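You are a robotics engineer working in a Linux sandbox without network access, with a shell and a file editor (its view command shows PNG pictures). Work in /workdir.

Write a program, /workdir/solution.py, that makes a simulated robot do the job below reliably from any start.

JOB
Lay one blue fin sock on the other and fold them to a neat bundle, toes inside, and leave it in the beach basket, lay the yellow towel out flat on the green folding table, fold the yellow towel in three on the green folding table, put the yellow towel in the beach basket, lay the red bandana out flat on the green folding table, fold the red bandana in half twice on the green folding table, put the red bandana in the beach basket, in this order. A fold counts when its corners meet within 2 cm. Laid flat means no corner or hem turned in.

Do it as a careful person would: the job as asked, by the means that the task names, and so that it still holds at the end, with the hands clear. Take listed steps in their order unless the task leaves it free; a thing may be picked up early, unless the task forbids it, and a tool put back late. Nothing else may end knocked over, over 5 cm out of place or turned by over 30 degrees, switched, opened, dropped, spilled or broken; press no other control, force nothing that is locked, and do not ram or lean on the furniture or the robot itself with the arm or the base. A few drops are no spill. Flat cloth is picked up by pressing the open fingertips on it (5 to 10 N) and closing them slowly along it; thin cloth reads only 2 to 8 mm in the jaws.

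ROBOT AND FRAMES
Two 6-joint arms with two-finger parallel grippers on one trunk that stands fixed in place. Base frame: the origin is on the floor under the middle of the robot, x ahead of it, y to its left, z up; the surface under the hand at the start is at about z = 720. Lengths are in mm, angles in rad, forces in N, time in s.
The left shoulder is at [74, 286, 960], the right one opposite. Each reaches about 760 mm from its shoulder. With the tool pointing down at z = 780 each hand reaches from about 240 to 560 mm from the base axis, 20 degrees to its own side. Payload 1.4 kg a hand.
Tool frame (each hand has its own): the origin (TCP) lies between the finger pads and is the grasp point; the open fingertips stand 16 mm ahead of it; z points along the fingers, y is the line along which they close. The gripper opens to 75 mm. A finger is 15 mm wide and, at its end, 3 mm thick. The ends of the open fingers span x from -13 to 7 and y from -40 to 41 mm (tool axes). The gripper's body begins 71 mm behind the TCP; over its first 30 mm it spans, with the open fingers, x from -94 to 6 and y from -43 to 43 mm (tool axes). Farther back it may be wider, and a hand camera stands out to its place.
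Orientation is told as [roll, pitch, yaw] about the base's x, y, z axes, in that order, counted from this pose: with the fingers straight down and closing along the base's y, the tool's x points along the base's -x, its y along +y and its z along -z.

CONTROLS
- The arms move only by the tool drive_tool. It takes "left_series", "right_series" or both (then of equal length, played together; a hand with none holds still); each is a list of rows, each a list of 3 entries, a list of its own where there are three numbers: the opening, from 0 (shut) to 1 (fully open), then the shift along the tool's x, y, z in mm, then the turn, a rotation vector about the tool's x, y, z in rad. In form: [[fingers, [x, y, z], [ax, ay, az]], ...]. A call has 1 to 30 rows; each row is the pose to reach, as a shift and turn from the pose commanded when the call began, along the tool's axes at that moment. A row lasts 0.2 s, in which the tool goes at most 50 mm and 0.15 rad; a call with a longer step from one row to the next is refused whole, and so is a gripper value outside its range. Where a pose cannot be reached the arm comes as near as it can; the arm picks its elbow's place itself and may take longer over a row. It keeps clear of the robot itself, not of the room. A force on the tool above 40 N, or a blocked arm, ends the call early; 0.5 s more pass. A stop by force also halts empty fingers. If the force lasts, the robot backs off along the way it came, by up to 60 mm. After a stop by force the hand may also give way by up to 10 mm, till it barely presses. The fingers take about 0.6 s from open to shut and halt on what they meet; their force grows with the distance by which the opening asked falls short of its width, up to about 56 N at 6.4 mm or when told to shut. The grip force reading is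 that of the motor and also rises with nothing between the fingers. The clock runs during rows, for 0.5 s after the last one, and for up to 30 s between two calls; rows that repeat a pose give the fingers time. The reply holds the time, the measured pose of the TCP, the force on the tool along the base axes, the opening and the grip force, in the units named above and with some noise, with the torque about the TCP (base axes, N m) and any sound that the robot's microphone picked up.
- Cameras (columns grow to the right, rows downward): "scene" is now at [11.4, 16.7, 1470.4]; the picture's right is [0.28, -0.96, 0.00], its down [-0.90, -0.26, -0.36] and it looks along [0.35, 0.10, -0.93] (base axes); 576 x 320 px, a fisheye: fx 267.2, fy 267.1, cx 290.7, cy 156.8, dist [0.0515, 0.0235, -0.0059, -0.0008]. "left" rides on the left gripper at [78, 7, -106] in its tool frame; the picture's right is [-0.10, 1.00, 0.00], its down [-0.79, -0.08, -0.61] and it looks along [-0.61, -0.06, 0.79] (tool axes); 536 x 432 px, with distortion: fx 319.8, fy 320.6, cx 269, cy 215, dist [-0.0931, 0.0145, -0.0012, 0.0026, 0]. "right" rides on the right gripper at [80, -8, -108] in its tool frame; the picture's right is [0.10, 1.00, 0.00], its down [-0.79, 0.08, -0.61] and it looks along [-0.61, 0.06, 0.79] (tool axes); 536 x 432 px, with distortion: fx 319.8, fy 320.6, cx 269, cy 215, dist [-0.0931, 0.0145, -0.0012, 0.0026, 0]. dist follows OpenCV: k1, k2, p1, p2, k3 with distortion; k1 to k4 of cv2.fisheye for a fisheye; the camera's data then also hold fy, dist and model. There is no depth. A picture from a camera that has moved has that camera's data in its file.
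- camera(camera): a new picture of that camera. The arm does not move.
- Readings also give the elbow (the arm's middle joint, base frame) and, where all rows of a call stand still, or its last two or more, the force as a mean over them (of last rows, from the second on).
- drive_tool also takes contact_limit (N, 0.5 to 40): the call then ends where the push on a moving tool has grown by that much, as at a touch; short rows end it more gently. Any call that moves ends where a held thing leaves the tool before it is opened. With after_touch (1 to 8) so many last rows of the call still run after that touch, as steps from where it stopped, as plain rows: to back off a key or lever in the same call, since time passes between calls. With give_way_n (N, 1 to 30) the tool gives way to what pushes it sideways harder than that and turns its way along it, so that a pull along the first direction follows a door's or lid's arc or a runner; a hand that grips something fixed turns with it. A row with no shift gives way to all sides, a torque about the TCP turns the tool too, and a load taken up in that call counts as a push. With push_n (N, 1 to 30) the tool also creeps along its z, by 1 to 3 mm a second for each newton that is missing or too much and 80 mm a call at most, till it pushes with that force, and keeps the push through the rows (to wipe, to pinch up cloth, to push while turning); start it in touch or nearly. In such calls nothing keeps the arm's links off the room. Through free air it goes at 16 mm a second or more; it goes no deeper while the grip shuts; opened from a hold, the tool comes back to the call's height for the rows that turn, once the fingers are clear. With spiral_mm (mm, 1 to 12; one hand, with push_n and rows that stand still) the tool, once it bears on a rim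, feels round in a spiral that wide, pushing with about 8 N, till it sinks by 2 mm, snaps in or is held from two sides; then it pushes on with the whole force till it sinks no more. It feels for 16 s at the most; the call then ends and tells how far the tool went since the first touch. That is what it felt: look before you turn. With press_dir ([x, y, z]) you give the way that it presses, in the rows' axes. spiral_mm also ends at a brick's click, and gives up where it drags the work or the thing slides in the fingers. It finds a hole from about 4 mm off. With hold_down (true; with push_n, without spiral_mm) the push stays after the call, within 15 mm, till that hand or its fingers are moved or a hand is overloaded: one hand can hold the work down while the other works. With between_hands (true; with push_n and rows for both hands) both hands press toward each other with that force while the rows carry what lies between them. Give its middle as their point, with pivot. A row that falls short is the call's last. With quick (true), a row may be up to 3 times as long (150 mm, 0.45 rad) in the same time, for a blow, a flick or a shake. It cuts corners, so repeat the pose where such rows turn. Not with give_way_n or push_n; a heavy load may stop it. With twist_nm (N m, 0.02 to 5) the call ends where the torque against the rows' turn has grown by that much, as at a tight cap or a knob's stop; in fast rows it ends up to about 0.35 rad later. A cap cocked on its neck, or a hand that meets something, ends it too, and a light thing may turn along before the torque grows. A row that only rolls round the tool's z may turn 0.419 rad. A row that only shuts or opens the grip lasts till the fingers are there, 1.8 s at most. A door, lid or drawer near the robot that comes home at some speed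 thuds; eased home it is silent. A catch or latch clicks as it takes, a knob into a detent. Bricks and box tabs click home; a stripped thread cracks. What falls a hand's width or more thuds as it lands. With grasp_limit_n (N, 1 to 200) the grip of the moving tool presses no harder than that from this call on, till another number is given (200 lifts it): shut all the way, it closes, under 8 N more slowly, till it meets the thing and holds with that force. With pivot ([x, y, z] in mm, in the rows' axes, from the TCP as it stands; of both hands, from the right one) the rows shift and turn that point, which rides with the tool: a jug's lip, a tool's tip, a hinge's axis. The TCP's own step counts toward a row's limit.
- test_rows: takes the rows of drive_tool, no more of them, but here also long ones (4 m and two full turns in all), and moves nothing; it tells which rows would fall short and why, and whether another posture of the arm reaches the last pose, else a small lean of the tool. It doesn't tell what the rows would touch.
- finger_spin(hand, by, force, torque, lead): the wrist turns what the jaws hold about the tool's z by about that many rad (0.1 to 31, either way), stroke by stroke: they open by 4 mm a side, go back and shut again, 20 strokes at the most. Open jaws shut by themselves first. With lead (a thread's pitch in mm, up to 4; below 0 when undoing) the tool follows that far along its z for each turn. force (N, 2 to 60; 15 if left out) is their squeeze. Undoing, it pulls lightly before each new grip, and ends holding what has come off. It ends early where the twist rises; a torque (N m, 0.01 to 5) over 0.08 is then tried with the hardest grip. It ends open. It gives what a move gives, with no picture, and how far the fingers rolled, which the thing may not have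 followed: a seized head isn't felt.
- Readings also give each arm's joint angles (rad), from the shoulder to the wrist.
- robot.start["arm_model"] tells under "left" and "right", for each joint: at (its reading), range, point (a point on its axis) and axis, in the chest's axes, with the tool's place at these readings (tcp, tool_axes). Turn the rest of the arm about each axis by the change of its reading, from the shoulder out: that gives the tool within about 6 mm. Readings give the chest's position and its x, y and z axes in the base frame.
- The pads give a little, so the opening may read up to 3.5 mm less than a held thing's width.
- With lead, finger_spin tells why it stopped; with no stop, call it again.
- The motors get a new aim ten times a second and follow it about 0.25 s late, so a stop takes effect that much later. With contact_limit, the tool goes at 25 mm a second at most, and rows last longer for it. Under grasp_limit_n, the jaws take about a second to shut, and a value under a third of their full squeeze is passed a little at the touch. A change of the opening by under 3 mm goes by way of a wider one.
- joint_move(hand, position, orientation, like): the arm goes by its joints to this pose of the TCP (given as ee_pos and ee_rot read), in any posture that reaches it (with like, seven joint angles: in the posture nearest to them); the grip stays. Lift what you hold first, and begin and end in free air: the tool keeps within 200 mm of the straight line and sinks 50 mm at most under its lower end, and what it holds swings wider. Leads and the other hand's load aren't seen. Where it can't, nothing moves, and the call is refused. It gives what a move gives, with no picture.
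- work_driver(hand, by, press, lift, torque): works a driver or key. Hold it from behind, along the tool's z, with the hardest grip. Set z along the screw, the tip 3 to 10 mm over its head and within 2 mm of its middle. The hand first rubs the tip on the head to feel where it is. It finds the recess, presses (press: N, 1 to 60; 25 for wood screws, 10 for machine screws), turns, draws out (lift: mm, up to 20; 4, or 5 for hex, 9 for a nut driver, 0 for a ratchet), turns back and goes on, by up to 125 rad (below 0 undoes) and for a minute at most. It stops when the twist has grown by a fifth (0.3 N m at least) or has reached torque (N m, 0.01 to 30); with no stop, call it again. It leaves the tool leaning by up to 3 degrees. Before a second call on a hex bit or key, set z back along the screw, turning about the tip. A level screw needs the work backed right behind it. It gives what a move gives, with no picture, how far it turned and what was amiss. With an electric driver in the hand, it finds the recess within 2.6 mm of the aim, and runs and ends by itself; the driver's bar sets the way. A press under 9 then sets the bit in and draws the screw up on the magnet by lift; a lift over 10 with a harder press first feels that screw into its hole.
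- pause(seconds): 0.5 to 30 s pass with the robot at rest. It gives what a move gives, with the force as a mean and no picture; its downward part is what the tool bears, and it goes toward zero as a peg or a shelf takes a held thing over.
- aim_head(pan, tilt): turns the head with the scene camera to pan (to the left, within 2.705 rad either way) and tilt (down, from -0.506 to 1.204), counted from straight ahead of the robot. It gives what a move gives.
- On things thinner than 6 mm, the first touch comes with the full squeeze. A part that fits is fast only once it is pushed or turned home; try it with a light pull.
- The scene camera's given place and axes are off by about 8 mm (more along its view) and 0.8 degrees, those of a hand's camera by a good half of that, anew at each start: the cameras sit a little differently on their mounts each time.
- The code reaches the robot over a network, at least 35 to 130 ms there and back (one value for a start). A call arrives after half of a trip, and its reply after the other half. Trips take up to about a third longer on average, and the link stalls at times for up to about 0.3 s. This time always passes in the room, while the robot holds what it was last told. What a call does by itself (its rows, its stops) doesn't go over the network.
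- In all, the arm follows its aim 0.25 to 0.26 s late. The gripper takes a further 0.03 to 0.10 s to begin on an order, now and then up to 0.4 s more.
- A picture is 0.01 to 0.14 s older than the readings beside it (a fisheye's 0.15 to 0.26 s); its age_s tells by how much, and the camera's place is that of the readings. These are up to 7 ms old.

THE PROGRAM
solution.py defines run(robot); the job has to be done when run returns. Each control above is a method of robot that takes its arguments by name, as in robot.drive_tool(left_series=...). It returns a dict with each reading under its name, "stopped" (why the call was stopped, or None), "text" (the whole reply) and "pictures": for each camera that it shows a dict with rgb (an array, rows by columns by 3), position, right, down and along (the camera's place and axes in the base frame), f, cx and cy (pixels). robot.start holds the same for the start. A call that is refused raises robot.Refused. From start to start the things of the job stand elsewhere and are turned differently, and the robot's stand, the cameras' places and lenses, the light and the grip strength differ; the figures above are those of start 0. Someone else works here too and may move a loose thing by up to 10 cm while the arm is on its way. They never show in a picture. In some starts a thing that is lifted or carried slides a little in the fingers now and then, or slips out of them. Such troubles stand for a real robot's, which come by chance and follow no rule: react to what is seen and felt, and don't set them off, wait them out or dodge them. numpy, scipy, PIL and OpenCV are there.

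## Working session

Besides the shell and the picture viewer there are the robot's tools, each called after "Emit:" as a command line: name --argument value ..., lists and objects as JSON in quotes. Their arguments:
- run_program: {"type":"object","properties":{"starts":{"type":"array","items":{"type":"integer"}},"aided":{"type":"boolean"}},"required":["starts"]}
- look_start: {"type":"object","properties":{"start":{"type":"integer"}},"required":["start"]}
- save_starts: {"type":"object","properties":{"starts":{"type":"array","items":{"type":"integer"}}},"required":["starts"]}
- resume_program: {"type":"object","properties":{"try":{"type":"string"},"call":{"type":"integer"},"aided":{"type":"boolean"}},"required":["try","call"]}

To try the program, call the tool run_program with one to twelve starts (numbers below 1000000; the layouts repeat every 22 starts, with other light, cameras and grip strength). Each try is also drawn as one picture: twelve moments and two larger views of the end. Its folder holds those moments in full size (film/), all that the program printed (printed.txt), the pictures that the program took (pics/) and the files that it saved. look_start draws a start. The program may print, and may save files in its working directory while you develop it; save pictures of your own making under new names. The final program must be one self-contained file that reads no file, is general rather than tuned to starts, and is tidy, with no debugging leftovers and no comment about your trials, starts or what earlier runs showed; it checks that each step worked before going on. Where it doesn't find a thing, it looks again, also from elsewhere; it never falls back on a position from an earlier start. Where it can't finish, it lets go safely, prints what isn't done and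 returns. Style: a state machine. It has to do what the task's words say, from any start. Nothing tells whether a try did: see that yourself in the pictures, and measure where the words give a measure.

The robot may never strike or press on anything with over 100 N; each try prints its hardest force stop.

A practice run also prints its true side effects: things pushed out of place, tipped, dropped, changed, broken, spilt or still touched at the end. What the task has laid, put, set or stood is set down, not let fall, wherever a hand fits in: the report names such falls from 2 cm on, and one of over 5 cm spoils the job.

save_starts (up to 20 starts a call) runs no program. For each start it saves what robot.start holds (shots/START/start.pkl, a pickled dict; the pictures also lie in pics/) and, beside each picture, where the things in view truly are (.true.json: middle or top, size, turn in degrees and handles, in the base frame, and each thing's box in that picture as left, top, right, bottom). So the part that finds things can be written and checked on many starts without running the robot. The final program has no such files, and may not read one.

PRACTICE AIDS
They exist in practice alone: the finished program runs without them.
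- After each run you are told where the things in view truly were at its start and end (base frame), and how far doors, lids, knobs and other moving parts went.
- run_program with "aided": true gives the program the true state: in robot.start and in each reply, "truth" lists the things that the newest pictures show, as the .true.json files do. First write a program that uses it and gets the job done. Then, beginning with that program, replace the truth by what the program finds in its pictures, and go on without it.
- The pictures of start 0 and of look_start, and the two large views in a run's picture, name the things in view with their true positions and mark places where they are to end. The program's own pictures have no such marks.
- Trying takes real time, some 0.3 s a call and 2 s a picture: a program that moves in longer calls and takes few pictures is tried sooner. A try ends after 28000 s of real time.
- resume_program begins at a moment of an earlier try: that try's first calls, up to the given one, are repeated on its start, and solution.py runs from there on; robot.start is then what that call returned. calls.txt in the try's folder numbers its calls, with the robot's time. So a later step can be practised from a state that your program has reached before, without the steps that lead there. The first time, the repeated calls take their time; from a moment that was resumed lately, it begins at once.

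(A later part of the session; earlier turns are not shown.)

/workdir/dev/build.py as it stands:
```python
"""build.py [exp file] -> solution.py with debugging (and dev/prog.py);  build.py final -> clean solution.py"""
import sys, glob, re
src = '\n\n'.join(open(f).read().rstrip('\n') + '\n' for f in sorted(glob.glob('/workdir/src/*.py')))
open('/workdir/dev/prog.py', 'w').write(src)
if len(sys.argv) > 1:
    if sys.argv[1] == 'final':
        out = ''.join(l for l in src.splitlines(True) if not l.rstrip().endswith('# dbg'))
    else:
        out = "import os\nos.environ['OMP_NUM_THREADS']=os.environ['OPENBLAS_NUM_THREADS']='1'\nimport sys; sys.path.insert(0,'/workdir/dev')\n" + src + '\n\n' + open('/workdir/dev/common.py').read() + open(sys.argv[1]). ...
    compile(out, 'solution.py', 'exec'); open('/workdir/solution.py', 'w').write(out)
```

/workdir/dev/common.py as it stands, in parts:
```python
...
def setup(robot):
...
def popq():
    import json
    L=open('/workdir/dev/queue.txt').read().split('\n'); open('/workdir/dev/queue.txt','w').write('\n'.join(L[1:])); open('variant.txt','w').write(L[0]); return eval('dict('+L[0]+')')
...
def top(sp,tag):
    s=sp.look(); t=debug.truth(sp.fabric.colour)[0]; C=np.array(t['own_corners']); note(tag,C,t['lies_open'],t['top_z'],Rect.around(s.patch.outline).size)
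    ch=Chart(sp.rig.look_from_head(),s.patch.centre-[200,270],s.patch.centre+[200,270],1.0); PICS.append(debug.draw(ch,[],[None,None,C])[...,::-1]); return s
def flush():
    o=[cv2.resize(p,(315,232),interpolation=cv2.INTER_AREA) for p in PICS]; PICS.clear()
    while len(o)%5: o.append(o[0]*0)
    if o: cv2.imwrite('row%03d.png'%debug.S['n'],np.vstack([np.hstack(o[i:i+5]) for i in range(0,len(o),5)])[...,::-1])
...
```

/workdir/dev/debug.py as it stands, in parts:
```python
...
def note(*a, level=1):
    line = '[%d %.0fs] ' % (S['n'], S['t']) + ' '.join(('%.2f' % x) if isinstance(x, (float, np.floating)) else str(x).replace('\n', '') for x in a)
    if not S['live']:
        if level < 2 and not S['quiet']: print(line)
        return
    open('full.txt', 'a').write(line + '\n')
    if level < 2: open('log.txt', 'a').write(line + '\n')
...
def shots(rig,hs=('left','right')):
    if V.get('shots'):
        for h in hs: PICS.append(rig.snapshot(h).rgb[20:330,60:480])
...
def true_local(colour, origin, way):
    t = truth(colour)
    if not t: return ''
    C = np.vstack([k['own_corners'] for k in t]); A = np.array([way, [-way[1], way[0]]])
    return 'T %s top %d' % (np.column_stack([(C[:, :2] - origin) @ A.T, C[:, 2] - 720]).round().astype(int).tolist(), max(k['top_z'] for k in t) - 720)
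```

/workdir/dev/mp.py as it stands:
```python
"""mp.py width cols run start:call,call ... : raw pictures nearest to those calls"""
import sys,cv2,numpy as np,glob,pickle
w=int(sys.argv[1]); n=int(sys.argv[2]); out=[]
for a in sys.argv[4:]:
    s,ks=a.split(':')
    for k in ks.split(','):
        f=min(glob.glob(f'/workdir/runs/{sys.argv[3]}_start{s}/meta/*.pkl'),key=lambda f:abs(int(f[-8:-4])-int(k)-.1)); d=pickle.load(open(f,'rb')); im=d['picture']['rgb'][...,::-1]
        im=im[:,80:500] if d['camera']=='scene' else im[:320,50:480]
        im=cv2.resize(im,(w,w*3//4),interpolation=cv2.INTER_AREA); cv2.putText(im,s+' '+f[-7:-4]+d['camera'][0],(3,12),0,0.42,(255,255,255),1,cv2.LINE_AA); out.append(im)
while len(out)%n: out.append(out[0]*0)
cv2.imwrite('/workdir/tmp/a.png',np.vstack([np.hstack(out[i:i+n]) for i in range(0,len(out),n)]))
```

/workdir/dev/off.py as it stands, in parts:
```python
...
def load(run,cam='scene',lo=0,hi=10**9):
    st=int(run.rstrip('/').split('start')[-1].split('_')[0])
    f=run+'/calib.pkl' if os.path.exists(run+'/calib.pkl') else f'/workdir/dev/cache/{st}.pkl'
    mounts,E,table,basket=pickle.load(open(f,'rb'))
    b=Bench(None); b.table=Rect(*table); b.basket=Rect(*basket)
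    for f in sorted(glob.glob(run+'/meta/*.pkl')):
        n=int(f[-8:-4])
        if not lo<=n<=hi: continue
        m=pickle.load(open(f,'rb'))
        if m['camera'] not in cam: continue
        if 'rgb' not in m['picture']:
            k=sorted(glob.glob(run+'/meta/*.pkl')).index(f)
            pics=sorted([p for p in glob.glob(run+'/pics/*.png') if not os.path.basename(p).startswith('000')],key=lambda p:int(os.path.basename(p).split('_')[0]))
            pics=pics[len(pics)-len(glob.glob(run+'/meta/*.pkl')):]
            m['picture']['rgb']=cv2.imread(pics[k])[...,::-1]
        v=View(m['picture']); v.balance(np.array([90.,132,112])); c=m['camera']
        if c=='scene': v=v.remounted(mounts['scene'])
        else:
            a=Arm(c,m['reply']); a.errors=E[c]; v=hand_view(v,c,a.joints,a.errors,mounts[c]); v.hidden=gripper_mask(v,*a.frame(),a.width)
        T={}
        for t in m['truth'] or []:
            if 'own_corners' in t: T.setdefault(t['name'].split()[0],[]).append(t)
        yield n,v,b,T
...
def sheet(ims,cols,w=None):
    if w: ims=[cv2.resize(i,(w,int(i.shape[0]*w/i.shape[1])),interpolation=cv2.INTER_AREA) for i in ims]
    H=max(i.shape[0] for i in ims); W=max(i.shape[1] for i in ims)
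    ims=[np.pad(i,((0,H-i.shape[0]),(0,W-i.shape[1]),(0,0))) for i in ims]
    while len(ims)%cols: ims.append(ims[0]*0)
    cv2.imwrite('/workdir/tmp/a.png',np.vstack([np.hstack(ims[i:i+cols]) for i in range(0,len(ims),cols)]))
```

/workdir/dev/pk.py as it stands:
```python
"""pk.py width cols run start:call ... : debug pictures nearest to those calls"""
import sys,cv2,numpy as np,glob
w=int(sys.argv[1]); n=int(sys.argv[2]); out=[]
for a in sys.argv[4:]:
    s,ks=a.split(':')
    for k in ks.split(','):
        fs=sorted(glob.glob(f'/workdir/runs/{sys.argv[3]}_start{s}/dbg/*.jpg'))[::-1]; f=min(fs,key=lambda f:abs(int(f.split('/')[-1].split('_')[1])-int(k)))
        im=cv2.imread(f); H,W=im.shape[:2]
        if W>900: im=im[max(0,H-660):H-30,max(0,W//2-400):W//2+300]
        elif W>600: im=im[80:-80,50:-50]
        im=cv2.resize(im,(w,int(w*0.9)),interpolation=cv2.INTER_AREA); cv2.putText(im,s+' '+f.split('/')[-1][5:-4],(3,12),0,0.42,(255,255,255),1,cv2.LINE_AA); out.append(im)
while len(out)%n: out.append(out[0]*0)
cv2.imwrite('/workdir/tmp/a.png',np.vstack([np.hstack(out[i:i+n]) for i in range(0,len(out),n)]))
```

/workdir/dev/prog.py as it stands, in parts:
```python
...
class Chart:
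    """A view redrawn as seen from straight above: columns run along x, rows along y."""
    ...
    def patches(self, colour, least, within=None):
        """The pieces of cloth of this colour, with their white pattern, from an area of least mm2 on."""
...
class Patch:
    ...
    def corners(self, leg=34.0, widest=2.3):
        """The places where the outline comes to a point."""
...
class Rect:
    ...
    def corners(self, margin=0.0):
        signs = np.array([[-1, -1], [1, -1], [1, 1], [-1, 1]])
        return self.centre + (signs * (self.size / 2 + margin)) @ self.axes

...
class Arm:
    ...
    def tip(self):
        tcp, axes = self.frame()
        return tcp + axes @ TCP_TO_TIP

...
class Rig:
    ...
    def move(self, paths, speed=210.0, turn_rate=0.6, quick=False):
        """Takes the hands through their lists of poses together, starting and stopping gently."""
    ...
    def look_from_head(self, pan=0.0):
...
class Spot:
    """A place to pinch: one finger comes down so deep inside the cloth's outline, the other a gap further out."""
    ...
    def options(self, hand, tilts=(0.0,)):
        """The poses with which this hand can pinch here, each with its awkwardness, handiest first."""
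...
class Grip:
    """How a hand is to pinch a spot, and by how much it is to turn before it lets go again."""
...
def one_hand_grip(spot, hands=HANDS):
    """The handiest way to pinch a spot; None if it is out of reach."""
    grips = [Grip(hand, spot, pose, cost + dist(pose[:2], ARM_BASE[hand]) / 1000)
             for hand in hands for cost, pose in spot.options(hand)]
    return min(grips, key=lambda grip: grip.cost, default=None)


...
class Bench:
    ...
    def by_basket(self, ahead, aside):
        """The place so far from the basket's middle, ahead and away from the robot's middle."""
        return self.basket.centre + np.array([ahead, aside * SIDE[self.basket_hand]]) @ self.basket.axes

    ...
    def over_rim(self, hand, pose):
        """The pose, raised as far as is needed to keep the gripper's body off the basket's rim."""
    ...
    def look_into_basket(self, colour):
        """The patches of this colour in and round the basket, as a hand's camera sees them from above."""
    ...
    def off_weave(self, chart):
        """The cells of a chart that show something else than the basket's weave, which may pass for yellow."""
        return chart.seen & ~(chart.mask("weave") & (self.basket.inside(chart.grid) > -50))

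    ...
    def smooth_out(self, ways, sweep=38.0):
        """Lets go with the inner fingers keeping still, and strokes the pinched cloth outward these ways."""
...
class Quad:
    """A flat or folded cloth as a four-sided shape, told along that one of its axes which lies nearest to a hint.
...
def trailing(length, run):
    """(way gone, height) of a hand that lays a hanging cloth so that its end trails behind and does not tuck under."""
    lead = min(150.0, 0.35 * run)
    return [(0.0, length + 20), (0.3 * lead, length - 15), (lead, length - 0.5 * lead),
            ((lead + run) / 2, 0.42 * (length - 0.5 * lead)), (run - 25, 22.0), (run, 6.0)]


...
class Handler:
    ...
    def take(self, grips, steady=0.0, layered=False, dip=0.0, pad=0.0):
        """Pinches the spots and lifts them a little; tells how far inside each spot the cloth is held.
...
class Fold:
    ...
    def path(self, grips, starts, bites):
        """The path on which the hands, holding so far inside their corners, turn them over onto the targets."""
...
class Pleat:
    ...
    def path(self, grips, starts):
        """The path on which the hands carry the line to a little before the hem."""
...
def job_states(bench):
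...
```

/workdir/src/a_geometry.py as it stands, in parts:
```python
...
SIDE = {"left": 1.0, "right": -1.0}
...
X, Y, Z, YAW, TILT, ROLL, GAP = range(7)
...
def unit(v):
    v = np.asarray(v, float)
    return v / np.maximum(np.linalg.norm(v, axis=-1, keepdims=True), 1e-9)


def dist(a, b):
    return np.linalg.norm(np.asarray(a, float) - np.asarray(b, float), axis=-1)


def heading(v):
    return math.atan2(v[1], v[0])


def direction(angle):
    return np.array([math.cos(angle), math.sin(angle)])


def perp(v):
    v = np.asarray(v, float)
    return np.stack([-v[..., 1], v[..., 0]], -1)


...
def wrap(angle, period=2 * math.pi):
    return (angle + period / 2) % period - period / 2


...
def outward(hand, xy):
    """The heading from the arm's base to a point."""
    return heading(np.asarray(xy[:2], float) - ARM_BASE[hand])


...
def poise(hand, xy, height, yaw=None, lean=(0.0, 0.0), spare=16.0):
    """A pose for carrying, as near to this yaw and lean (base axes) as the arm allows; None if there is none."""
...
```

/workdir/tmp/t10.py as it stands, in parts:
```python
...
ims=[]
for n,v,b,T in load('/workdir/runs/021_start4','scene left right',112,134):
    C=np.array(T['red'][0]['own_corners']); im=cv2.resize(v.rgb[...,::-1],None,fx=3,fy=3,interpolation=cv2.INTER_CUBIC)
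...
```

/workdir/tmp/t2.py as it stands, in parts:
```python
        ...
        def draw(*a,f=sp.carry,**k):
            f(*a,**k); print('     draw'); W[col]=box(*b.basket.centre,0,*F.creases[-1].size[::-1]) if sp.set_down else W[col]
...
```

```bash
cd /workdir; for d in runs/05[5-9]_* runs/06[0-9]_*; do awk -v d=$d '/fold the towel in three DONE/{f=1} /put the towel|check the towel/{ if (/DONE|UNDONE/) g++ } /bandana out flat/{f=0} f&&/\] IN /{print d, $0}' $d/log.txt; done | W=190 dev/lg | cut -c6-; grep -n "class Folder" -A75 tmp/src_bak4/k_fold.py | sed -n 38,80p; head -14 tmp/src_bak4/k_fold.py | tail -6
```

```text
063_start0 [353 576s] IN 1.00 41364.00 [277 146 285 161] T [[-147 83 39] [120 -26 25] [46 -144 72] [-63 -58 7]] top 72
063_start7 [221 352s] IN 1.00 43676.00 [288 148 277 177] T [[-91 79 7] [71 147 63] [132 12 7] [-144 -88 10]] top 63
063_start8 [575 842s] IN 1.00 47412.00 [330 147 309 164] T [[133 -10 10] [-153 -87 7] [-126 100 7] [94 135 61]] top 61
159-            self.slide(patch, goal + 10 * unit(goal - patch.centre), turn)
160-        return AGAIN
161-
162-    def leading_corner(self, patch):
163-        """The corner of the last crease on the basket's side, and the way from the cloth's middle to it."""
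164-        quad = Quad(patch, self.way, 45.0)
165-        corner = quad.corners[0 if self.bench.basket_hand == "left" else 3]
166-        return corner, heading(corner.point - patch.centre)
167-
168-    def draw_in(self, corner, bearing, pad=0.0):
169-        """Pinches the corner that points toward this bearing, and draws the cloth over the rim to its berth."""
170-        bench, rig, hand = self.bench, self.rig, self.bench.basket_hand
171-        square = SIDE[hand] * math.pi / 2 + bench.basket.angle - bearing
172-        end_bearing = outward(hand, bench.by_basket(*self.berth[:2])) - square - SIDE[hand] * self.berth[3]
173-        grips = [Grip(hand, corner, pose, cost + max(0.0, abs(pose[YAW] - end_bearing) - 1.5)) for cost, pose in corner.options(hand)]
174-        if not grips:
175-            raise Setback(f"the {self.fabric.name} lies out of reach")
176-        self.take({hand: min(grips, key=lambda grip: grip.cost)}, 0.5, dip=0.04, pad=pad)
177-        held = rig.pose(hand)
178-
179-        def poses(marks):
180-            return [bench.over_rim(hand, poise(hand, bench.by_basket(*mark[:2]), max(mark[2], self.berth[2] * (mark[1] > 0)),
181-                                               held[YAW] + square + SIDE[hand] * mark[3])) for mark in marks]
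182-
183-        aside = (held[:2] - bench.basket.centre) @ bench.basket.axes[1] * SIDE[hand]
184-        approach, entry = ([mark for mark in marks if mark[1] > aside + 25] for marks in (DRAW_UP, DRAW_IN))
185-        rig.move({hand: [altered(held, height=25 if approach else 70)] + poses(approach)}, speed=100)
186-        self.check_held([hand])
187-        bench.track_basket()
188-        path = poses(entry + [self.berth])
189-        note("stow", square, [p[[0, 1, 2, 3]].round(1) for p in path[-2:]], dist(lean_of(path[-1]), 0))  # dbg
190-        rig.move({hand: path}, speed=100)
191-        self.check_held([hand])
192-        across = perp(direction(path[-1][YAW]))
193-        bench.smooth_out({hand: across * np.sign(across @ (path[-1][:2] - bench.basket.centre))}, sweep=10)
194-
195-    def stow(self):
196-        """Turns the folded cloth so that its leading corner points at the basket, or else draws it in."""
197-        bench, patch = self.bench, self.look().patch
DRAW_UP = ((130, -400, 25, 0.0), (90, -290, 25, 0.0), (82, -225, 100, 0.0))
DRAW_IN = ((82, -140, 100, 0.0), (72, -50, 80, 0.17), (37, 20, 60, 0.44), (-33, 60, 42, 0.7))


class Fold:
    """A fold in half: a cloth's two back corners are turned over onto the two front ones."""
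```

```bash
cd /workdir && cat > dev/exp27.py <<'E'
def experiment(robot):
    V.update(depth=42,gap=56,side=1,dip=0.04,steady=0.5,extra=70,a=-105,e=55); V.update(popq()); b=setup(robot); sp=job_states(b)[7].act.__self__; rig=b.rig; h=b.basket_hand
    s=top(sp,'T'); q=Quad(s.patch,direction(0)); P=q.points; i=V['side']   # 0 right side, 1 far, 2 left, 3 near
    mid=(P[i]+P[(i+1)%4])/2; inward=perp(unit(P[(i+1)%4]-P[i])); L=q.sides[i-1]-20
    spot=Spot(mid,inward,V['depth'],0.1,gap=V['gap'])
    final=np.array([0,-SIDE[h]]); turn=wrap(heading(final)-heading(inward))
    a,e=b.by_basket(-20,V['a']),b.by_basket(-20,V['e'])
    cost,pose=min(spot.options(h),key=lambda o:abs(o[1][YAW]+turn-outward(h,b.basket.centre))); grip=Grip(h,spot,pose,0)
    sp.take({h:grip},V['steady'],dip=V['dip']); shots(rig,[h]); held=rig.pose(h)
    rig.move({h:[poise(h,held[:2]+f*L*inward,z,held[YAW]) for f,z in((0.1,0.4*L),(0.35,0.8*L),(0.6,L+10),(0.6,L+V['extra']))]},speed=150)
    PICS.append(rig.look_from_head().rgb[:,80:500]); note('HANG',rig.arms[h].width,(corners('yellow')-rig.arms[h].tip()).round())
    rig.move({h:[poise(h,a,L+V['extra'],held[YAW]+turn)]},speed=150); PICS.append(rig.look_from_head(-0.6).rgb[:,80:500]); shots(rig,[h])
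    run=dist(a,e)
    rig.move({h:[b.over_rim(h,poise(h,a+w*unit(e-a),z+12,held[YAW]+turn)) for w,z in trailing(L,run)]},speed=130); shots(rig,[h])
    b.smooth_out({h:unit(e-a)},sweep=5)
    p=b.look_into_basket('yellow'); note('IN',true_local('yellow',b.basket.centre,b.basket.axes[0])); shots(rig,[h]); flush()
E
echo "side=1" > dev/queue.txt; python3 dev/build.py dev/exp27.py
```

```text
(no output)
```

Emit:
resume_program --try "063_start7" --call 179 --aided true

```text
start 7: the program ran to its end; ended at 340 s after 43 calls; force stops 0; side effects: none; picture: runs/071_start7/film.png
truly, at the start (base frame, mm): beach basket top [476.0, -513.0, 724.0], turned -88.0 degrees; blue fin sock middle [430.0, -24.0, 723.0], its own corners (two of the hem, then the upper outer ends) [[279.0, 84.0, 726.0], [393.0, -100.0, 722.0], [616.0, -83.0, 723.0], [606.0, -8.0, 726.0]], the middle of its top edge [409.0, -3.0, 722.0], 100% lying open; blue fin sock middle [425.0, -201.0, 723.0], its own corners (two of the hem, then the upper outer ends) [[304.0, -59.0, 726.0], [370.0, -265.0, 722.0], [591.0, -303.0, 723.0], [599.0, -228.0, 726.0]], the middle of its top edge [409.0, -175.0, 722.0], 100% lying open; yellow towel middle [428.0, 295.0, 743.0], its own corners [[371.0, 310.0, 723.0], [415.0, 423.0, 725.0], [483.0, 387.0, 731.0], [349.0, 160.0, 756.0]], 24% lying open; green folding table top [550.0, -90.0, 720.0], turned -90.0 degrees; red bandana middle [726.0, 331.0, 750.0], its own corners [[748.0, 333.0, 721.0], [645.0, 210.0, 721.0], [787.0, 319.0, 723.0], [783.0, 450.0, 721.0]], 15% lying open
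truly, at the end (base frame, mm): blue fin sock middle [618.0, -584.0, 765.0], its own corners (two of the hem, then the upper outer ends) [[660.0, -605.0, 725.0], [544.0, -585.0, 740.0], [641.0, -611.0, 736.0], [617.0, -605.0, 767.0]], the middle of its top edge [601.0, -563.0, 792.0], 34% lying open; blue fin sock middle [608.0, -591.0, 741.0], its own corners (two of the hem, then the upper outer ends) [[635.0, -595.0, 725.0], [555.0, -596.0, 725.0], [632.0, -642.0, 726.0], [642.0, -577.0, 729.0]], the middle of its top edge [617.0, -564.0, 750.0], 29% lying open; yellow towel middle [469.0, -490.0, 747.0], its own corners [[460.0, -392.0, 731.0], [511.0, -373.0, 741.0], [491.0, -558.0, 728.0], [427.0, -536.0, 726.0]], 21% lying open; green folding table top [550.0, -90.0, 720.0], turned -90.0 degrees; red bandana middle [726.0, 331.0, 750.0], its own corners [[748.0, 333.0, 721.0], [645.0, 210.0, 721.0], [787.0, 319.0, 723.0], [783.0, 450.0, 721.0]], 15% lying open; beach basket middle [476.0, -513.0, 740.0], turned -88.0 degrees
```

```bash
cd /workdir; cat runs/071_start7/log.txt | W=200 dev/lg; cp runs/071_start7/row*.png tmp/a.png
```

```text
[2 295s] anchor left True [0.73 -0.66 0.1 ]
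[3 295s] anchor right True [0.75 -0.16 0.05]
[15 306s] T [[215 -128 729] [189 161 723] [367 171 726] [378 -124 744]] 0.37 746.00 [189.86 308.77]
[24 319s] PINCH towel 0.00 0.04 [[368 17] 0.0 0.0 7.6 4.9 #3:133]
[28 322s] HANG 4.90 [[26 -24 -212] [4 57 -221] [79 20 -50] [103 -17 -67]]
[42 340s] basket 6.28 7.36 [0 6] 0.00
[42 340s] IN T [[-9 129 11] [42 146 21] [16 -38 8] [-47 -14 6]] top 69
[43 340s] real 105.93
```

View /workdir/tmp/a.png

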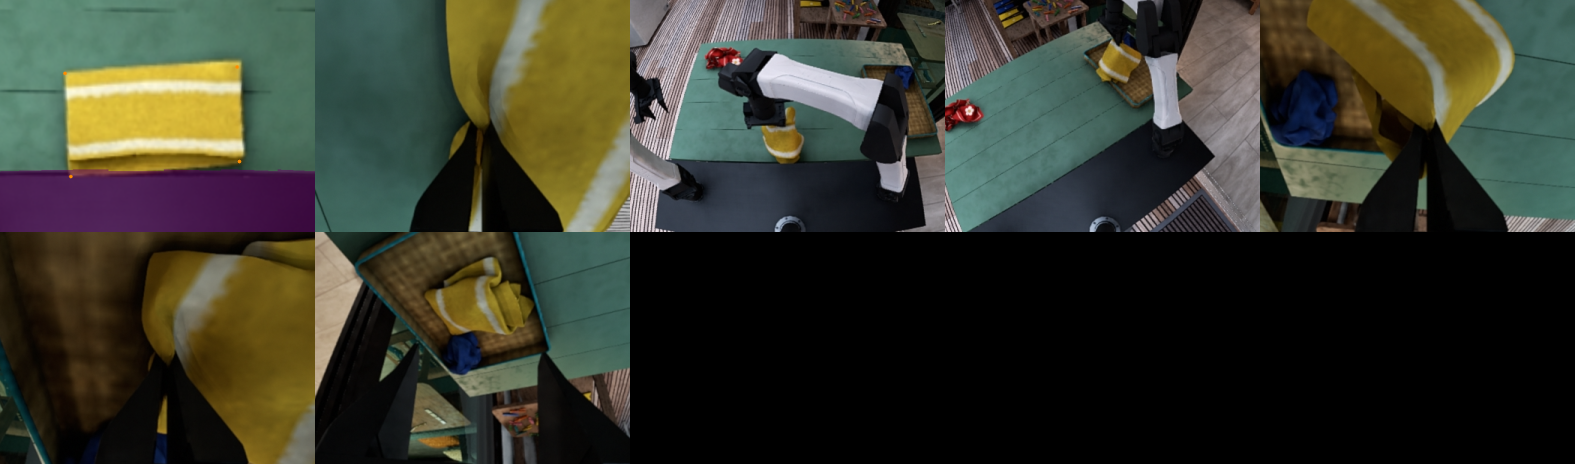

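```bash
cd /workdir && cat > dev/exp27.py <<'E'
def experiment(robot):
    V.update(popq()); b=setup(robot); sp=job_states(b)[7].act.__self__; rig=b.rig
    for i,depth,gap,dip,steady in V['T']:
        h='right' if i==0 else 'left'
        s=top(sp,'T'); q=Quad(s.patch,direction(0)); P=q.points
        mid=(P[i]+P[(i+1)%4])/2; inward=perp(unit(P[(i+1)%4]-P[i])); L=275
        spot=Spot(mid,inward,depth,0.1,gap=gap); grip=one_hand_grip(spot,[h])
        sp.take({h:grip},steady,dip=dip); shots(rig,[h]); held=rig.pose(h)
        rig.move({h:[poise(h,held[:2]+f*L*inward,z,held[YAW]) for f,z in((0.1,0.4*L),)]},speed=150); w=rig.arms[h].width; shots(rig,[h])
        rig.move({h:[poise(h,held[:2]+f*L*inward,z,held[YAW]) for f,z in((0.35,0.8*L),(0.6,L+10),(0.6,L+70))]},speed=150)
        PICS.append(rig.look_from_head().rgb[:,80:500]); note('HANG',i,depth,gap,dip,steady,w,rig.arms[h].width,(corners('yellow')-rig.arms[h].tip()).round())
        a,e=np.array([340,-SIDE[h]*140]),np.array([340,SIDE[h]*140])
        rig.move({h:[poise(h,a,L+70,0)]+[poise(h,a+w*unit(e-a),z+8,0) for w,z in trailing(L,280)]},speed=130); shots(rig,[h])
        b.smooth_out({h:unit(e-a)},sweep=5)
    top(sp,'T'); flush()
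E
echo "T=[(0,45,60,0.16,1.0),(2,55,70,0.14,1.0),(0,45,60,0.24,0.5),(2,38,52,0.2,1.0)]" > dev/queue.txt; python3 dev/build.py dev/exp27.py
```

```text
(no output)
```

Emit:
resume_program --try "063_start7" --call 179 --aided true

```text
start 7: the program ran to its end; ended at 420 s after 106 calls; force stops 0; side effects: none; picture: runs/072_start7/film.png
truly, at the start (base frame, mm): beach basket top [476.0, -513.0, 724.0], turned -88.0 degrees; blue fin sock middle [430.0, -24.0, 723.0], its own corners (two of the hem, then the upper outer ends) [[279.0, 84.0, 726.0], [393.0, -100.0, 722.0], [616.0, -83.0, 723.0], [606.0, -8.0, 726.0]], the middle of its top edge [409.0, -3.0, 722.0], 100% lying open; blue fin sock middle [425.0, -201.0, 723.0], its own corners (two of the hem, then the upper outer ends) [[304.0, -59.0, 726.0], [370.0, -265.0, 722.0], [591.0, -303.0, 723.0], [599.0, -228.0, 726.0]], the middle of its top edge [409.0, -175.0, 722.0], 100% lying open; yellow towel middle [428.0, 295.0, 743.0], its own corners [[371.0, 310.0, 723.0], [415.0, 423.0, 725.0], [483.0, 387.0, 731.0], [349.0, 160.0, 756.0]], 24% lying open; green folding table top [550.0, -90.0, 720.0], turned -90.0 degrees; red bandana middle [726.0, 331.0, 750.0], its own corners [[748.0, 333.0, 721.0], [645.0, 210.0, 721.0], [787.0, 319.0, 723.0], [783.0, 450.0, 721.0]], 15% lying open
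truly, at the end (base frame, mm): beach basket top [476.0, -513.0, 724.0], turned -88.0 degrees; blue fin sock middle [618.0, -584.0, 765.0], its own corners (two of the hem, then the upper outer ends) [[660.0, -605.0, 725.0], [544.0, -585.0, 740.0], [641.0, -611.0, 736.0], [617.0, -605.0, 767.0]], the middle of its top edge [601.0, -563.0, 792.0], 34% lying open; blue fin sock middle [608.0, -591.0, 741.0], its own corners (two of the hem, then the upper outer ends) [[635.0, -595.0, 725.0], [555.0, -596.0, 725.0], [632.0, -642.0, 726.0], [642.0, -576.0, 729.0]], the middle of its top edge [616.0, -564.0, 750.0], 29% lying open; yellow towel middle [336.0, 31.0, 732.0], its own corners [[289.0, -126.0, 725.0], [341.0, 110.0, 723.0], [411.0, 172.0, 731.0], [415.0, -111.0, 736.0]], 33% lying open; green folding table top [550.0, -90.0, 720.0], turned -90.0 degrees; red bandana middle [726.0, 331.0, 750.0], its own corners [[748.0, 333.0, 721.0], [645.0, 210.0, 721.0], [787.0, 319.0, 723.0], [783.0, 450.0, 721.0]], 15% lying open; beach basket middle [476.0, -513.0, 740.0], turned -88.0 degrees
```

```bash
cd /workdir; cat runs/072_start7/log.txt | W=200 dev/lg; cp runs/072_start7/row*.png tmp/a.png
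```

```text
[2 295s] anchor left True [0.73 -0.66 0.1 ]
[3 295s] anchor right True [0.75 -0.16 0.05]
[15 306s] T [[215 -128 729] [189 161 723] [367 171 726] [378 -124 744]] 0.37 746.00 [188.88 308.59]
[24 318s] PINCH towel 0.00 0.04 [[301 -116] 0.0 0.0 13.0 12.9 #3:74]
[30 324s] HANG 0 45 60 0.16 1.00 11.70 11.30 [[-29 -59 -48] [-31 14 -287] [125 4 -228] [59 -31 26]]
[38 336s] T [[252 -168 730] [285 119 723] [446 106 723] [413 -186 743]] 0.36 750.00 [192.64 315.99]
[46 346s] PINCH towel 0.00 0.04 [[356 96] 0.0 0.0 9.6 7.3 #1:75]
[52 352s] HANG 2 55 70 0.14 1.00 7.00 6.90 [[-31 -27 -294] [-46 51 -31] [77 30 37] [113 -41 -228]]
[60 363s] T [[267 -126 728] [262 163 723] [428 192 723] [418 -102 734]] 0.36 754.00 [192.78 332.29]
[68 373s] PINCH towel 0.00 0.04 [[338 -99] 0.0 0.0 6.9 6.5 #0:66]
[74 379s] HANG 0 45 60 0.24 0.50 6.40 6.40 [[-20 -54 -14] [-16 22 -297] [83 -32 -261] [73 -11 30]]
[82 391s] T [[357 -126 723] [290 130 723] [423 128 723] [422 -159 743]] 0.32 758.00 [170.36 314.89]
[90 401s] PINCH towel 0.00 0.04 [[348 124] 0.0 0.0 11.0 8.5 #1:63]
[96 407s] HANG 2 38 52 0.20 1.00 8.90 8.30 [[-32 -12 -302] [31 34 -67] [58 34 26] [100 -29 -258]]
[104 419s] T [[289 -126 725] [341 110 723] [411 172 731] [415 -111 736]] 0.33 757.00 [182.58 311.61]
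[106 420s] real 294.49
```

View /workdir/tmp/a.png

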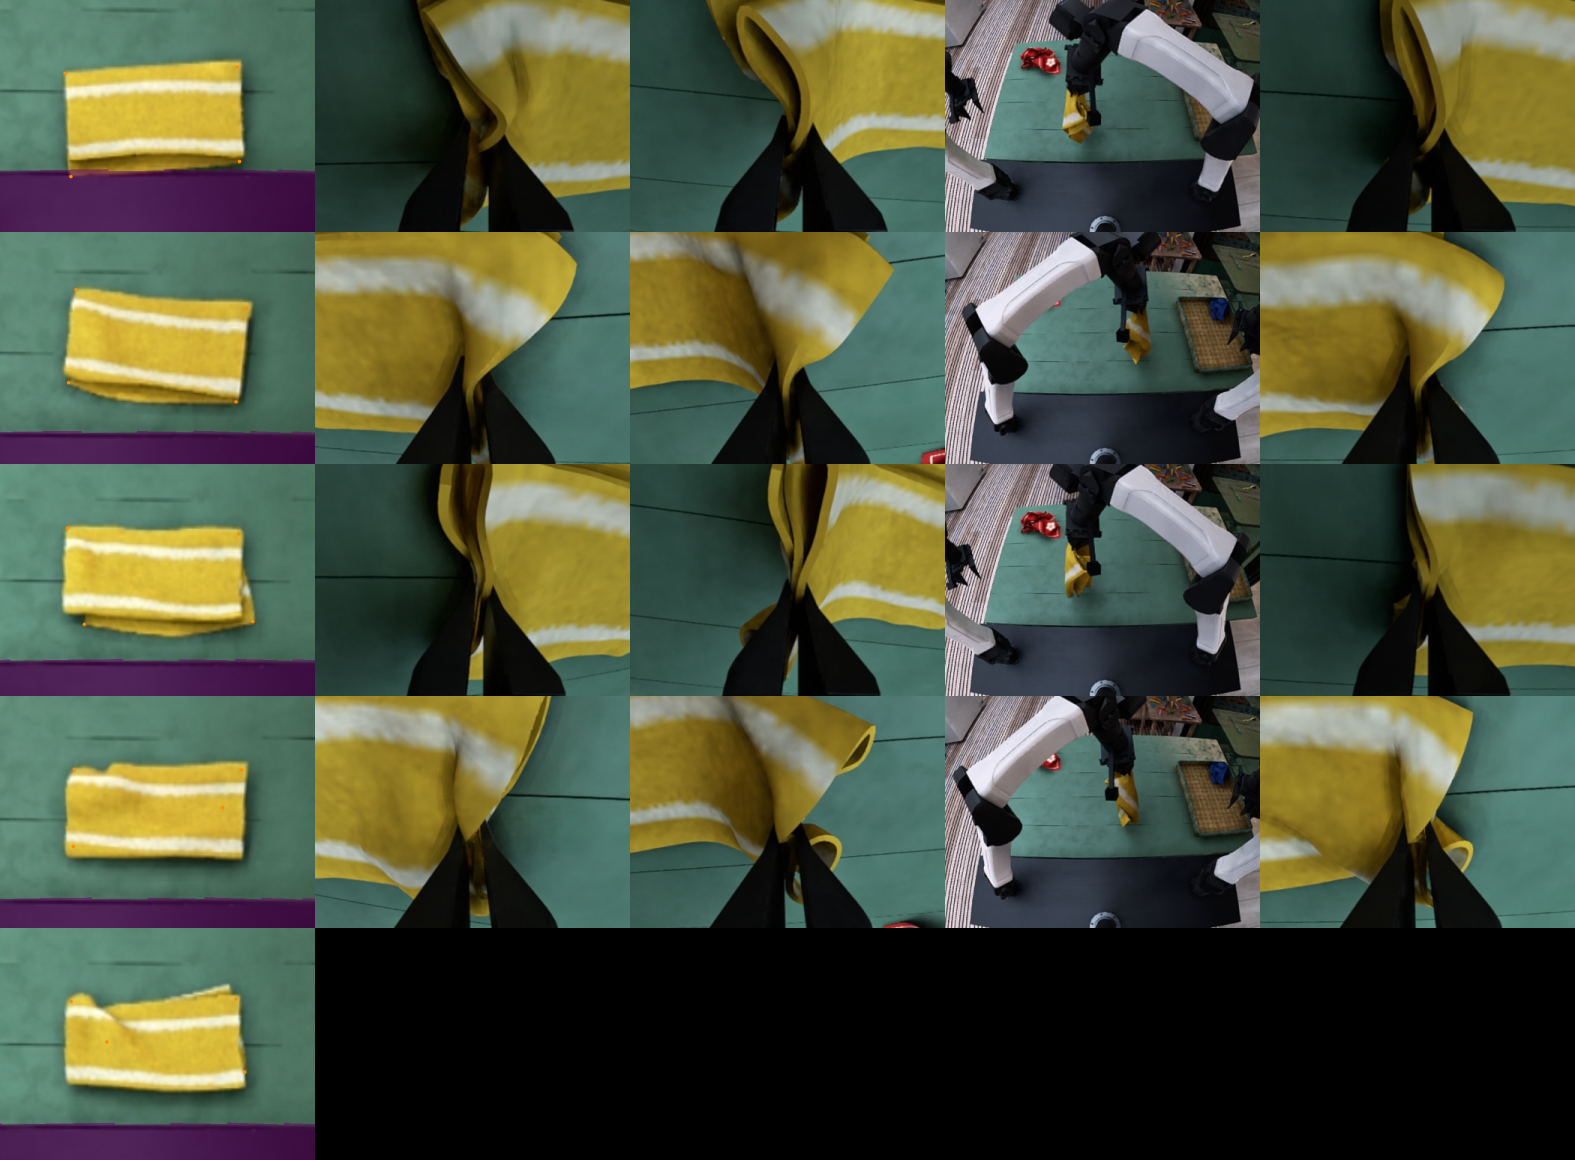

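```bash
cd /workdir && python3 dev/pk.py 260 6 070 1:209,217,226,235,244,252,115,125,354,288,297,305 && cp tmp/a.png tmp/b.png && python3 dev/mp.py 260 6 070 1:122,127,254,356 10:278 12:544 && python3 -c "
import cv2,numpy as np
cv2.imwrite('tmp/a.png',np.vstack([cv2.imread('tmp/b.png'),cv2.imread('tmp/a.png')]))"; for s in 1 10 12; do grep -B1 -E "not where|out of reach" runs/070_start$s/log.txt | grep -v "^--" | W=200 dev/lg; done
```

```text
[120 194s] pair 1.25 1.25 [1.12 0.94] [[588  215  -0.8  0.3  -0.77] [598  -23  0.96 0.6  0.61]]
[122 197s] SETBACK the towel is not where it was seen
[125 202s] pair 0.21 0.21 [0.45 0.38] [[587  215  -0.8  0.3  -0.77] [598  -23  0.99 0.6  0.58]]
[127 205s] SETBACK the towel is not where it was seen
[158 256s] pair 1.41 1.41 [1.14 0.45] [[377  19  -1.93 0  0.09] [534  -156  -0.59 0.1  -0.72]]
[160 262s] TEXT [right hand out of reach approached as far as the arm can: row 6 row 6: the arm would meet the other arm; short by 26.0 mm and 0.017 rad]
[160 262s] SETBACK a move fell short: out of reach
[252 442s] pair 1.94 4.39 [1.14 0.76] [[595  226  -0.93 0.3  -0.64] [574  -147  0.87 0.3  0.7 ]]
[254 445s] SETBACK the towel is not where it was seen
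[354 628s] pair 1.84 3.09 [1.13 0.45] [[531  228  -1.31 0  -0.27] [561  -117  0.8  0.3  0.77]]
[356 631s] SETBACK the towel is not where it was seen
[276 433s] fold 0 0.26
[278 436s] SETBACK the towel is not where it was seen
[542 867s] pair 0.63 0.63 [1.12 0.67] [[595  170  -1.29 0.5  -0.02] [284  -108  2.11 0  -0.54]]
[544 871s] SETBACK the towel is not where it was seen
[547 876s] pair 0.18 0.18 [0.44 0.45] [[595  170  -1.32 0.5  0.01] [363  -99  0.27 0  1.3 ]]
[549 879s] SETBACK the towel is not where it was seen
```

View /workdir/tmp/a.png

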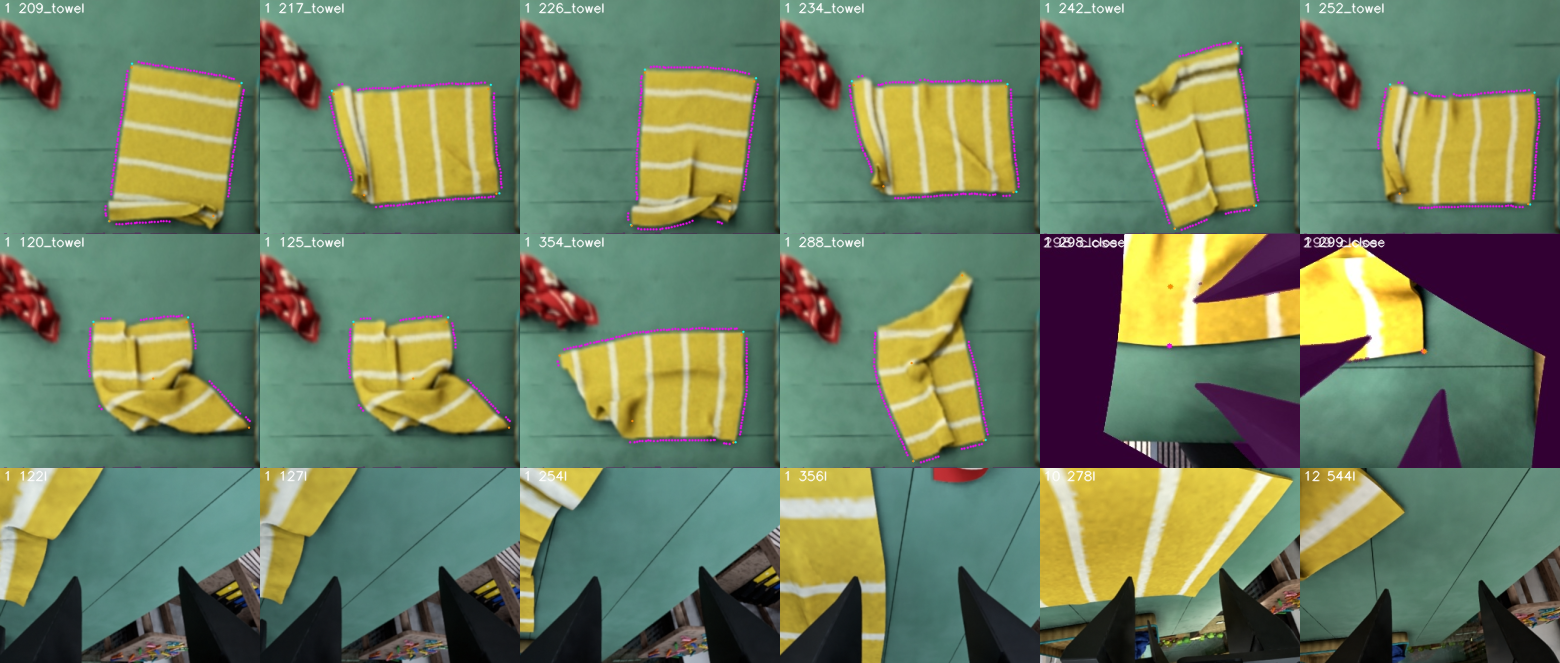

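```bash
cd /workdir && F=full W=170 dev/ev 070 1 "^\[(11[5-9]|12[0-6]|20[3-7]) "; echo; F=full W=170 dev/ev 070 10 "^\[(27[5-8]) ";  F=full W=170 dev/ev 070 12 "^\[(543) "; for s in 1 10 12 5 3 16 2 6 7 20 0; do echo -n "$s: "; grep "closer left" runs/070_start$s/full.txt | sed -E 's/.*\] \[ *([-0-9]+)[.0-9]* +([-0-9]+).*/\1,\2/' | head -14| tr '\n' ' '; echo; done
```

```text
[115] l [550.25 171.28 780 -0.77 0.18 0.1 55 ] off [2 1 -2] F [-1.1 0.9 -0.4] w 54.30
[115] r [346.77 -47.58 780 -0.77 0 0 55 ] off [-1 -3 -4] F [0.9 -0.8 -1.2] w 53.90
[116] STOPPED stopped in row 8 left hand: the arm was blocked; the commanded pose is now the measured one
[116] l [290.18 441.13 935 0.55 0 0 50 ] off [-2 -4 -11] F [-2 -0.4 0 ] w 49.50
[116] r [290.18 -441.13 935 -0.55 0 0 50 ] off [2 -2 -2] F [0.3 0.2 0.6] w 49.80
[117] anchor left True [-6.63 -3.48 -6.81]
[118] anchor right True [0.07 0.01 0.49]
[120] pair 1.25 1.25 [1.12 0.94] [[588  215  -0.8  0.3  -0.77] [598  -23  0.96 0.6  0.61]]
[121] l [587.6 215.07 780 -0.8 0.35 0.04 70 ] off [2 1 9] F [1.7 -0.4 0.6] w 69.50
[121] r [598 -23.45 780 0.96 0.6 -0 70 ] off [-2 -1 5] F [-0.5 -0.7 -0.1] w 69.70
[122] SETBACK the towel is not where it was seen
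[122] STATE lay the towel out flat setback
[123] l [290.18 441.13 935 0.55 0 0 50 ] off [-2 -4 -7] F [-1.3 -1.6 -1.5] w 50
[123] r [290.18 -441.13 935 -0.55 0 0 50 ] off [2 -0 0] F [0.8 -0.3 0.6] w 49.50
[125] pair 0.21 0.21 [0.45 0.38] [[587  215  -0.8  0.3  -0.77] [598  -23  0.99 0.6  0.58]]
[126] l [587.44 214.96 780 -0.8 0.35 0.04 70 ] off [-1 4 6] F [-1.9 -0.9 0.1] w 70
[126] r [598.05 -23.05 780 0.99 0.6 -0 70 ] off [2 3 -1] F [-2.6 -1.6 0.4] w 69.60
[203] lay [0.83 0.95]
[204] l [253.73 202.77 728.45 1.4 -0.21 -0.04 24.9 ] off [-1 -2 -0] F [0.1 -0.3 -0.1] w 25
[204] r [253.59 -77.98 728.78 1.83 0.13 0.06 25.7 ] off [11 7 5] F [-0.6 -0.9 2 ] w 25.30
[205] l [231.55 206.58 728.45 1.4 -0.21 -0.04 24.9 ] off [-1 -2 -0] F [-0.4 -0.2 -0.3] w 25
[205] r [231.85 -83.81 732.36 1.83 -0.09 0.35 25.7 ] off [12 7 6] F [1.3 0.2 5.1] w 25.20
[206] l [253.73 202.77 773.45 1.4 -0.21 -0.04 75 ] off [-1 2 -1] F [-0.3 0 -0.9] w 74.70
[206] r [253.59 -77.98 773.78 1.83 0.13 0.06 75 ] off [-0 0 -1] F [0.2 0.5 -0.6] w 74.50
[207] l [290.18 441.13 935 0.55 0 0 50 ] off [2 -0 -2] F [1.2 0.2 -0.2] w 49.70
[207] r [290.18 -441.13 935 -0.55 0 0 50 ] off [-1 -2 2] F [-0.6 0.6 -0.2] w 49.70

[276] QUAD 0 [490 -10] 3.07 [487 290 488 287] [3 1 1 -2] 5.44 T [[-4 -4 6] [12 290 3] [-464 291 10] [-490 -1 3]] top 10
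[276] FLAT [-9 -8 -10 -5] [1 -2 3 1] 5.44 T open 0.97 top 10 sides [486 294 476 293] z [6 3 10 3] in [3 10 3 5]
[276] fold 0 0.26
[277] l [584.53 104.98 780 -1.38 0.52 0.03 70 ] off [-5 1 -5] F [4.2 -1.3 0 ] w 69.40
[277] r [551.97 -137.28 780 1.5 0.5 -0 70 ] off [1 -4 -0] F [3 0.5 -0.3] w 69.70
[278] SETBACK the towel is not where it was seen
[278] STATE fold the towel in three setback
[543] l [595.31 170.41 780 -1.29 0.51 0.02 70 ] off [-5 1 -5] F [2.8 0.9 -0.1] w 69.80
[543] r [284.12 -108.15 780 2.11 0 -0 70 ] off [1 1 1] F [-0.2 -0.9 -0.1] w 70.20
1: -0,-2 -8,-5 0,-0 5,-1 0,0 6,-7 2,-3 3,-0 5,-0 -17,1 -23,-4 -21,3 1,-2 2,-3 
10: 1,-1 -1,-4 -6,0 1,-0 1,3 0,1 1,25 -10,5 -4,-9 -0,-5 0,-0 -1,0 -2,-1 0,2 
12: 0,0 -0,-2 -7,-9 -1,-1 -3,-3 -1,-2 -1,-3 0,-3 -17,3 -22,-7 -14,9 17,-8 0,-1 0,-4 
5: -5,3 -8,-4 -4,1 -3,2 -4,4 -13,7 -19,0 -0,0 -2,2 -4,2 -2,3 -1,1 
3: 0,0 -4,0 -0,4 2,4 0,3 2,8 -0,-2 -1,2 -4,1 -1,3 9,-13 -4,-7 0,1 3,-0 
16: -1,-0 0,0 -31,-7 -1,-7 -0,-2 0,0 -4,-15 -7,5 -9,0 0,-0 -0,-0 1,0 0,-4 -3,-4 
2: 0,0 9,10 0,-0 1,0 -5,-2 -13,-1 -0,-0 -4,-3 -14,-24 0,-2 -5,-2 0,-1 -2,1 2,-0 
6: 0,0 -0,1 3,2 1,-1 2,-1 -0,-0 -1,1 5,-5 2,-21 -0,-1 -21,11 3,-5 -5,-21 2,-6 
7: 0,0 7,7 2,0 0,-4 0,-0 -0,2 -0,-3 -0,-11 -6,0 -1,-3 1,-0 -0,-0 1,-0 -3,-3 
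20: 0,0 1,-2 -0,0 -5,-2 -9,0 -2,0 -6,-5 -5,0 -7,5 -1,-4 7,-4 -4,-1 0,-0 0,-4 
0: 1,-2 -2,-0 -9,-2 -2,2 -2,-3 0,0 0,-6 -6,-1 -9,-0 0,-1 -2,-2 0,0 -3,2 -4,0 
```

```bash
cd /workdir && cat > tmp/t8.py <<'E'
import sys; sys.path.insert(0,'/workdir/dev')
from off import *
ims=[]
for s,lo,hi in((1,120,122),(1,354,356),(10,276,278),(12,542,544)):
    for n,v,b,T in load(f'runs/070_start{s}','scene left',lo,hi):
        if 'yellow' in T: C=np.array(T['yellow'][0]['own_corners'])
        c=Chart(v,(380,-30),(780,370),1.0); print(s,n,C.tolist(),v.origin.round()); P=c.patches('yellow',600,b.off_weave(c))
        ims.append(debug.draw(c,[p.outline for p in P],[None,None,C]))
sheet(ims,4,330)
E
python3 tmp/t8.py
```

```text
1 120 [[312.0, -194.0, 727.0], [443.0, 64.0, 723.0], [590.0, 223.0, 723.0], [595.0, -27.0, 734.0]] [   6.    2. 1492.]
1 122 [[312.0, -194.0, 727.0], [443.0, 64.0, 723.0], [590.0, 223.0, 723.0], [595.0, -27.0, 734.0]] [521. 294. 871.]
1 354 [[272.0, -98.0, 726.0], [562.0, -120.0, 723.0], [505.0, 369.0, 723.0], [330.0, 174.0, 723.0]] [   6.    2. 1492.]
1 356 [[272.0, -98.0, 726.0], [562.0, -120.0, 723.0], [505.0, 369.0, 723.0], [330.0, 174.0, 723.0]] [520. 298. 893.]
10 276 [[270.0, 153.0, 726.0], [232.0, -139.0, 723.0], [707.0, -175.0, 730.0], [754.0, 114.0, 723.0]] [  10.   -5. 1476.]
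10 278 [[270.0, 153.0, 726.0], [232.0, -139.0, 723.0], [707.0, -175.0, 730.0], [754.0, 114.0, 723.0]] [557. 237. 854.]
12 542 [[344.0, 137.0, 726.0], [282.0, -114.0, 726.0], [415.0, 24.0, 723.0], [603.0, 162.0, 723.0]] [  22.   -4. 1465.]
12 544 [[344.0, 137.0, 726.0], [282.0, -114.0, 726.0], [415.0, 24.0, 723.0], [603.0, 162.0, 723.0]] [560. 301. 843.]
```

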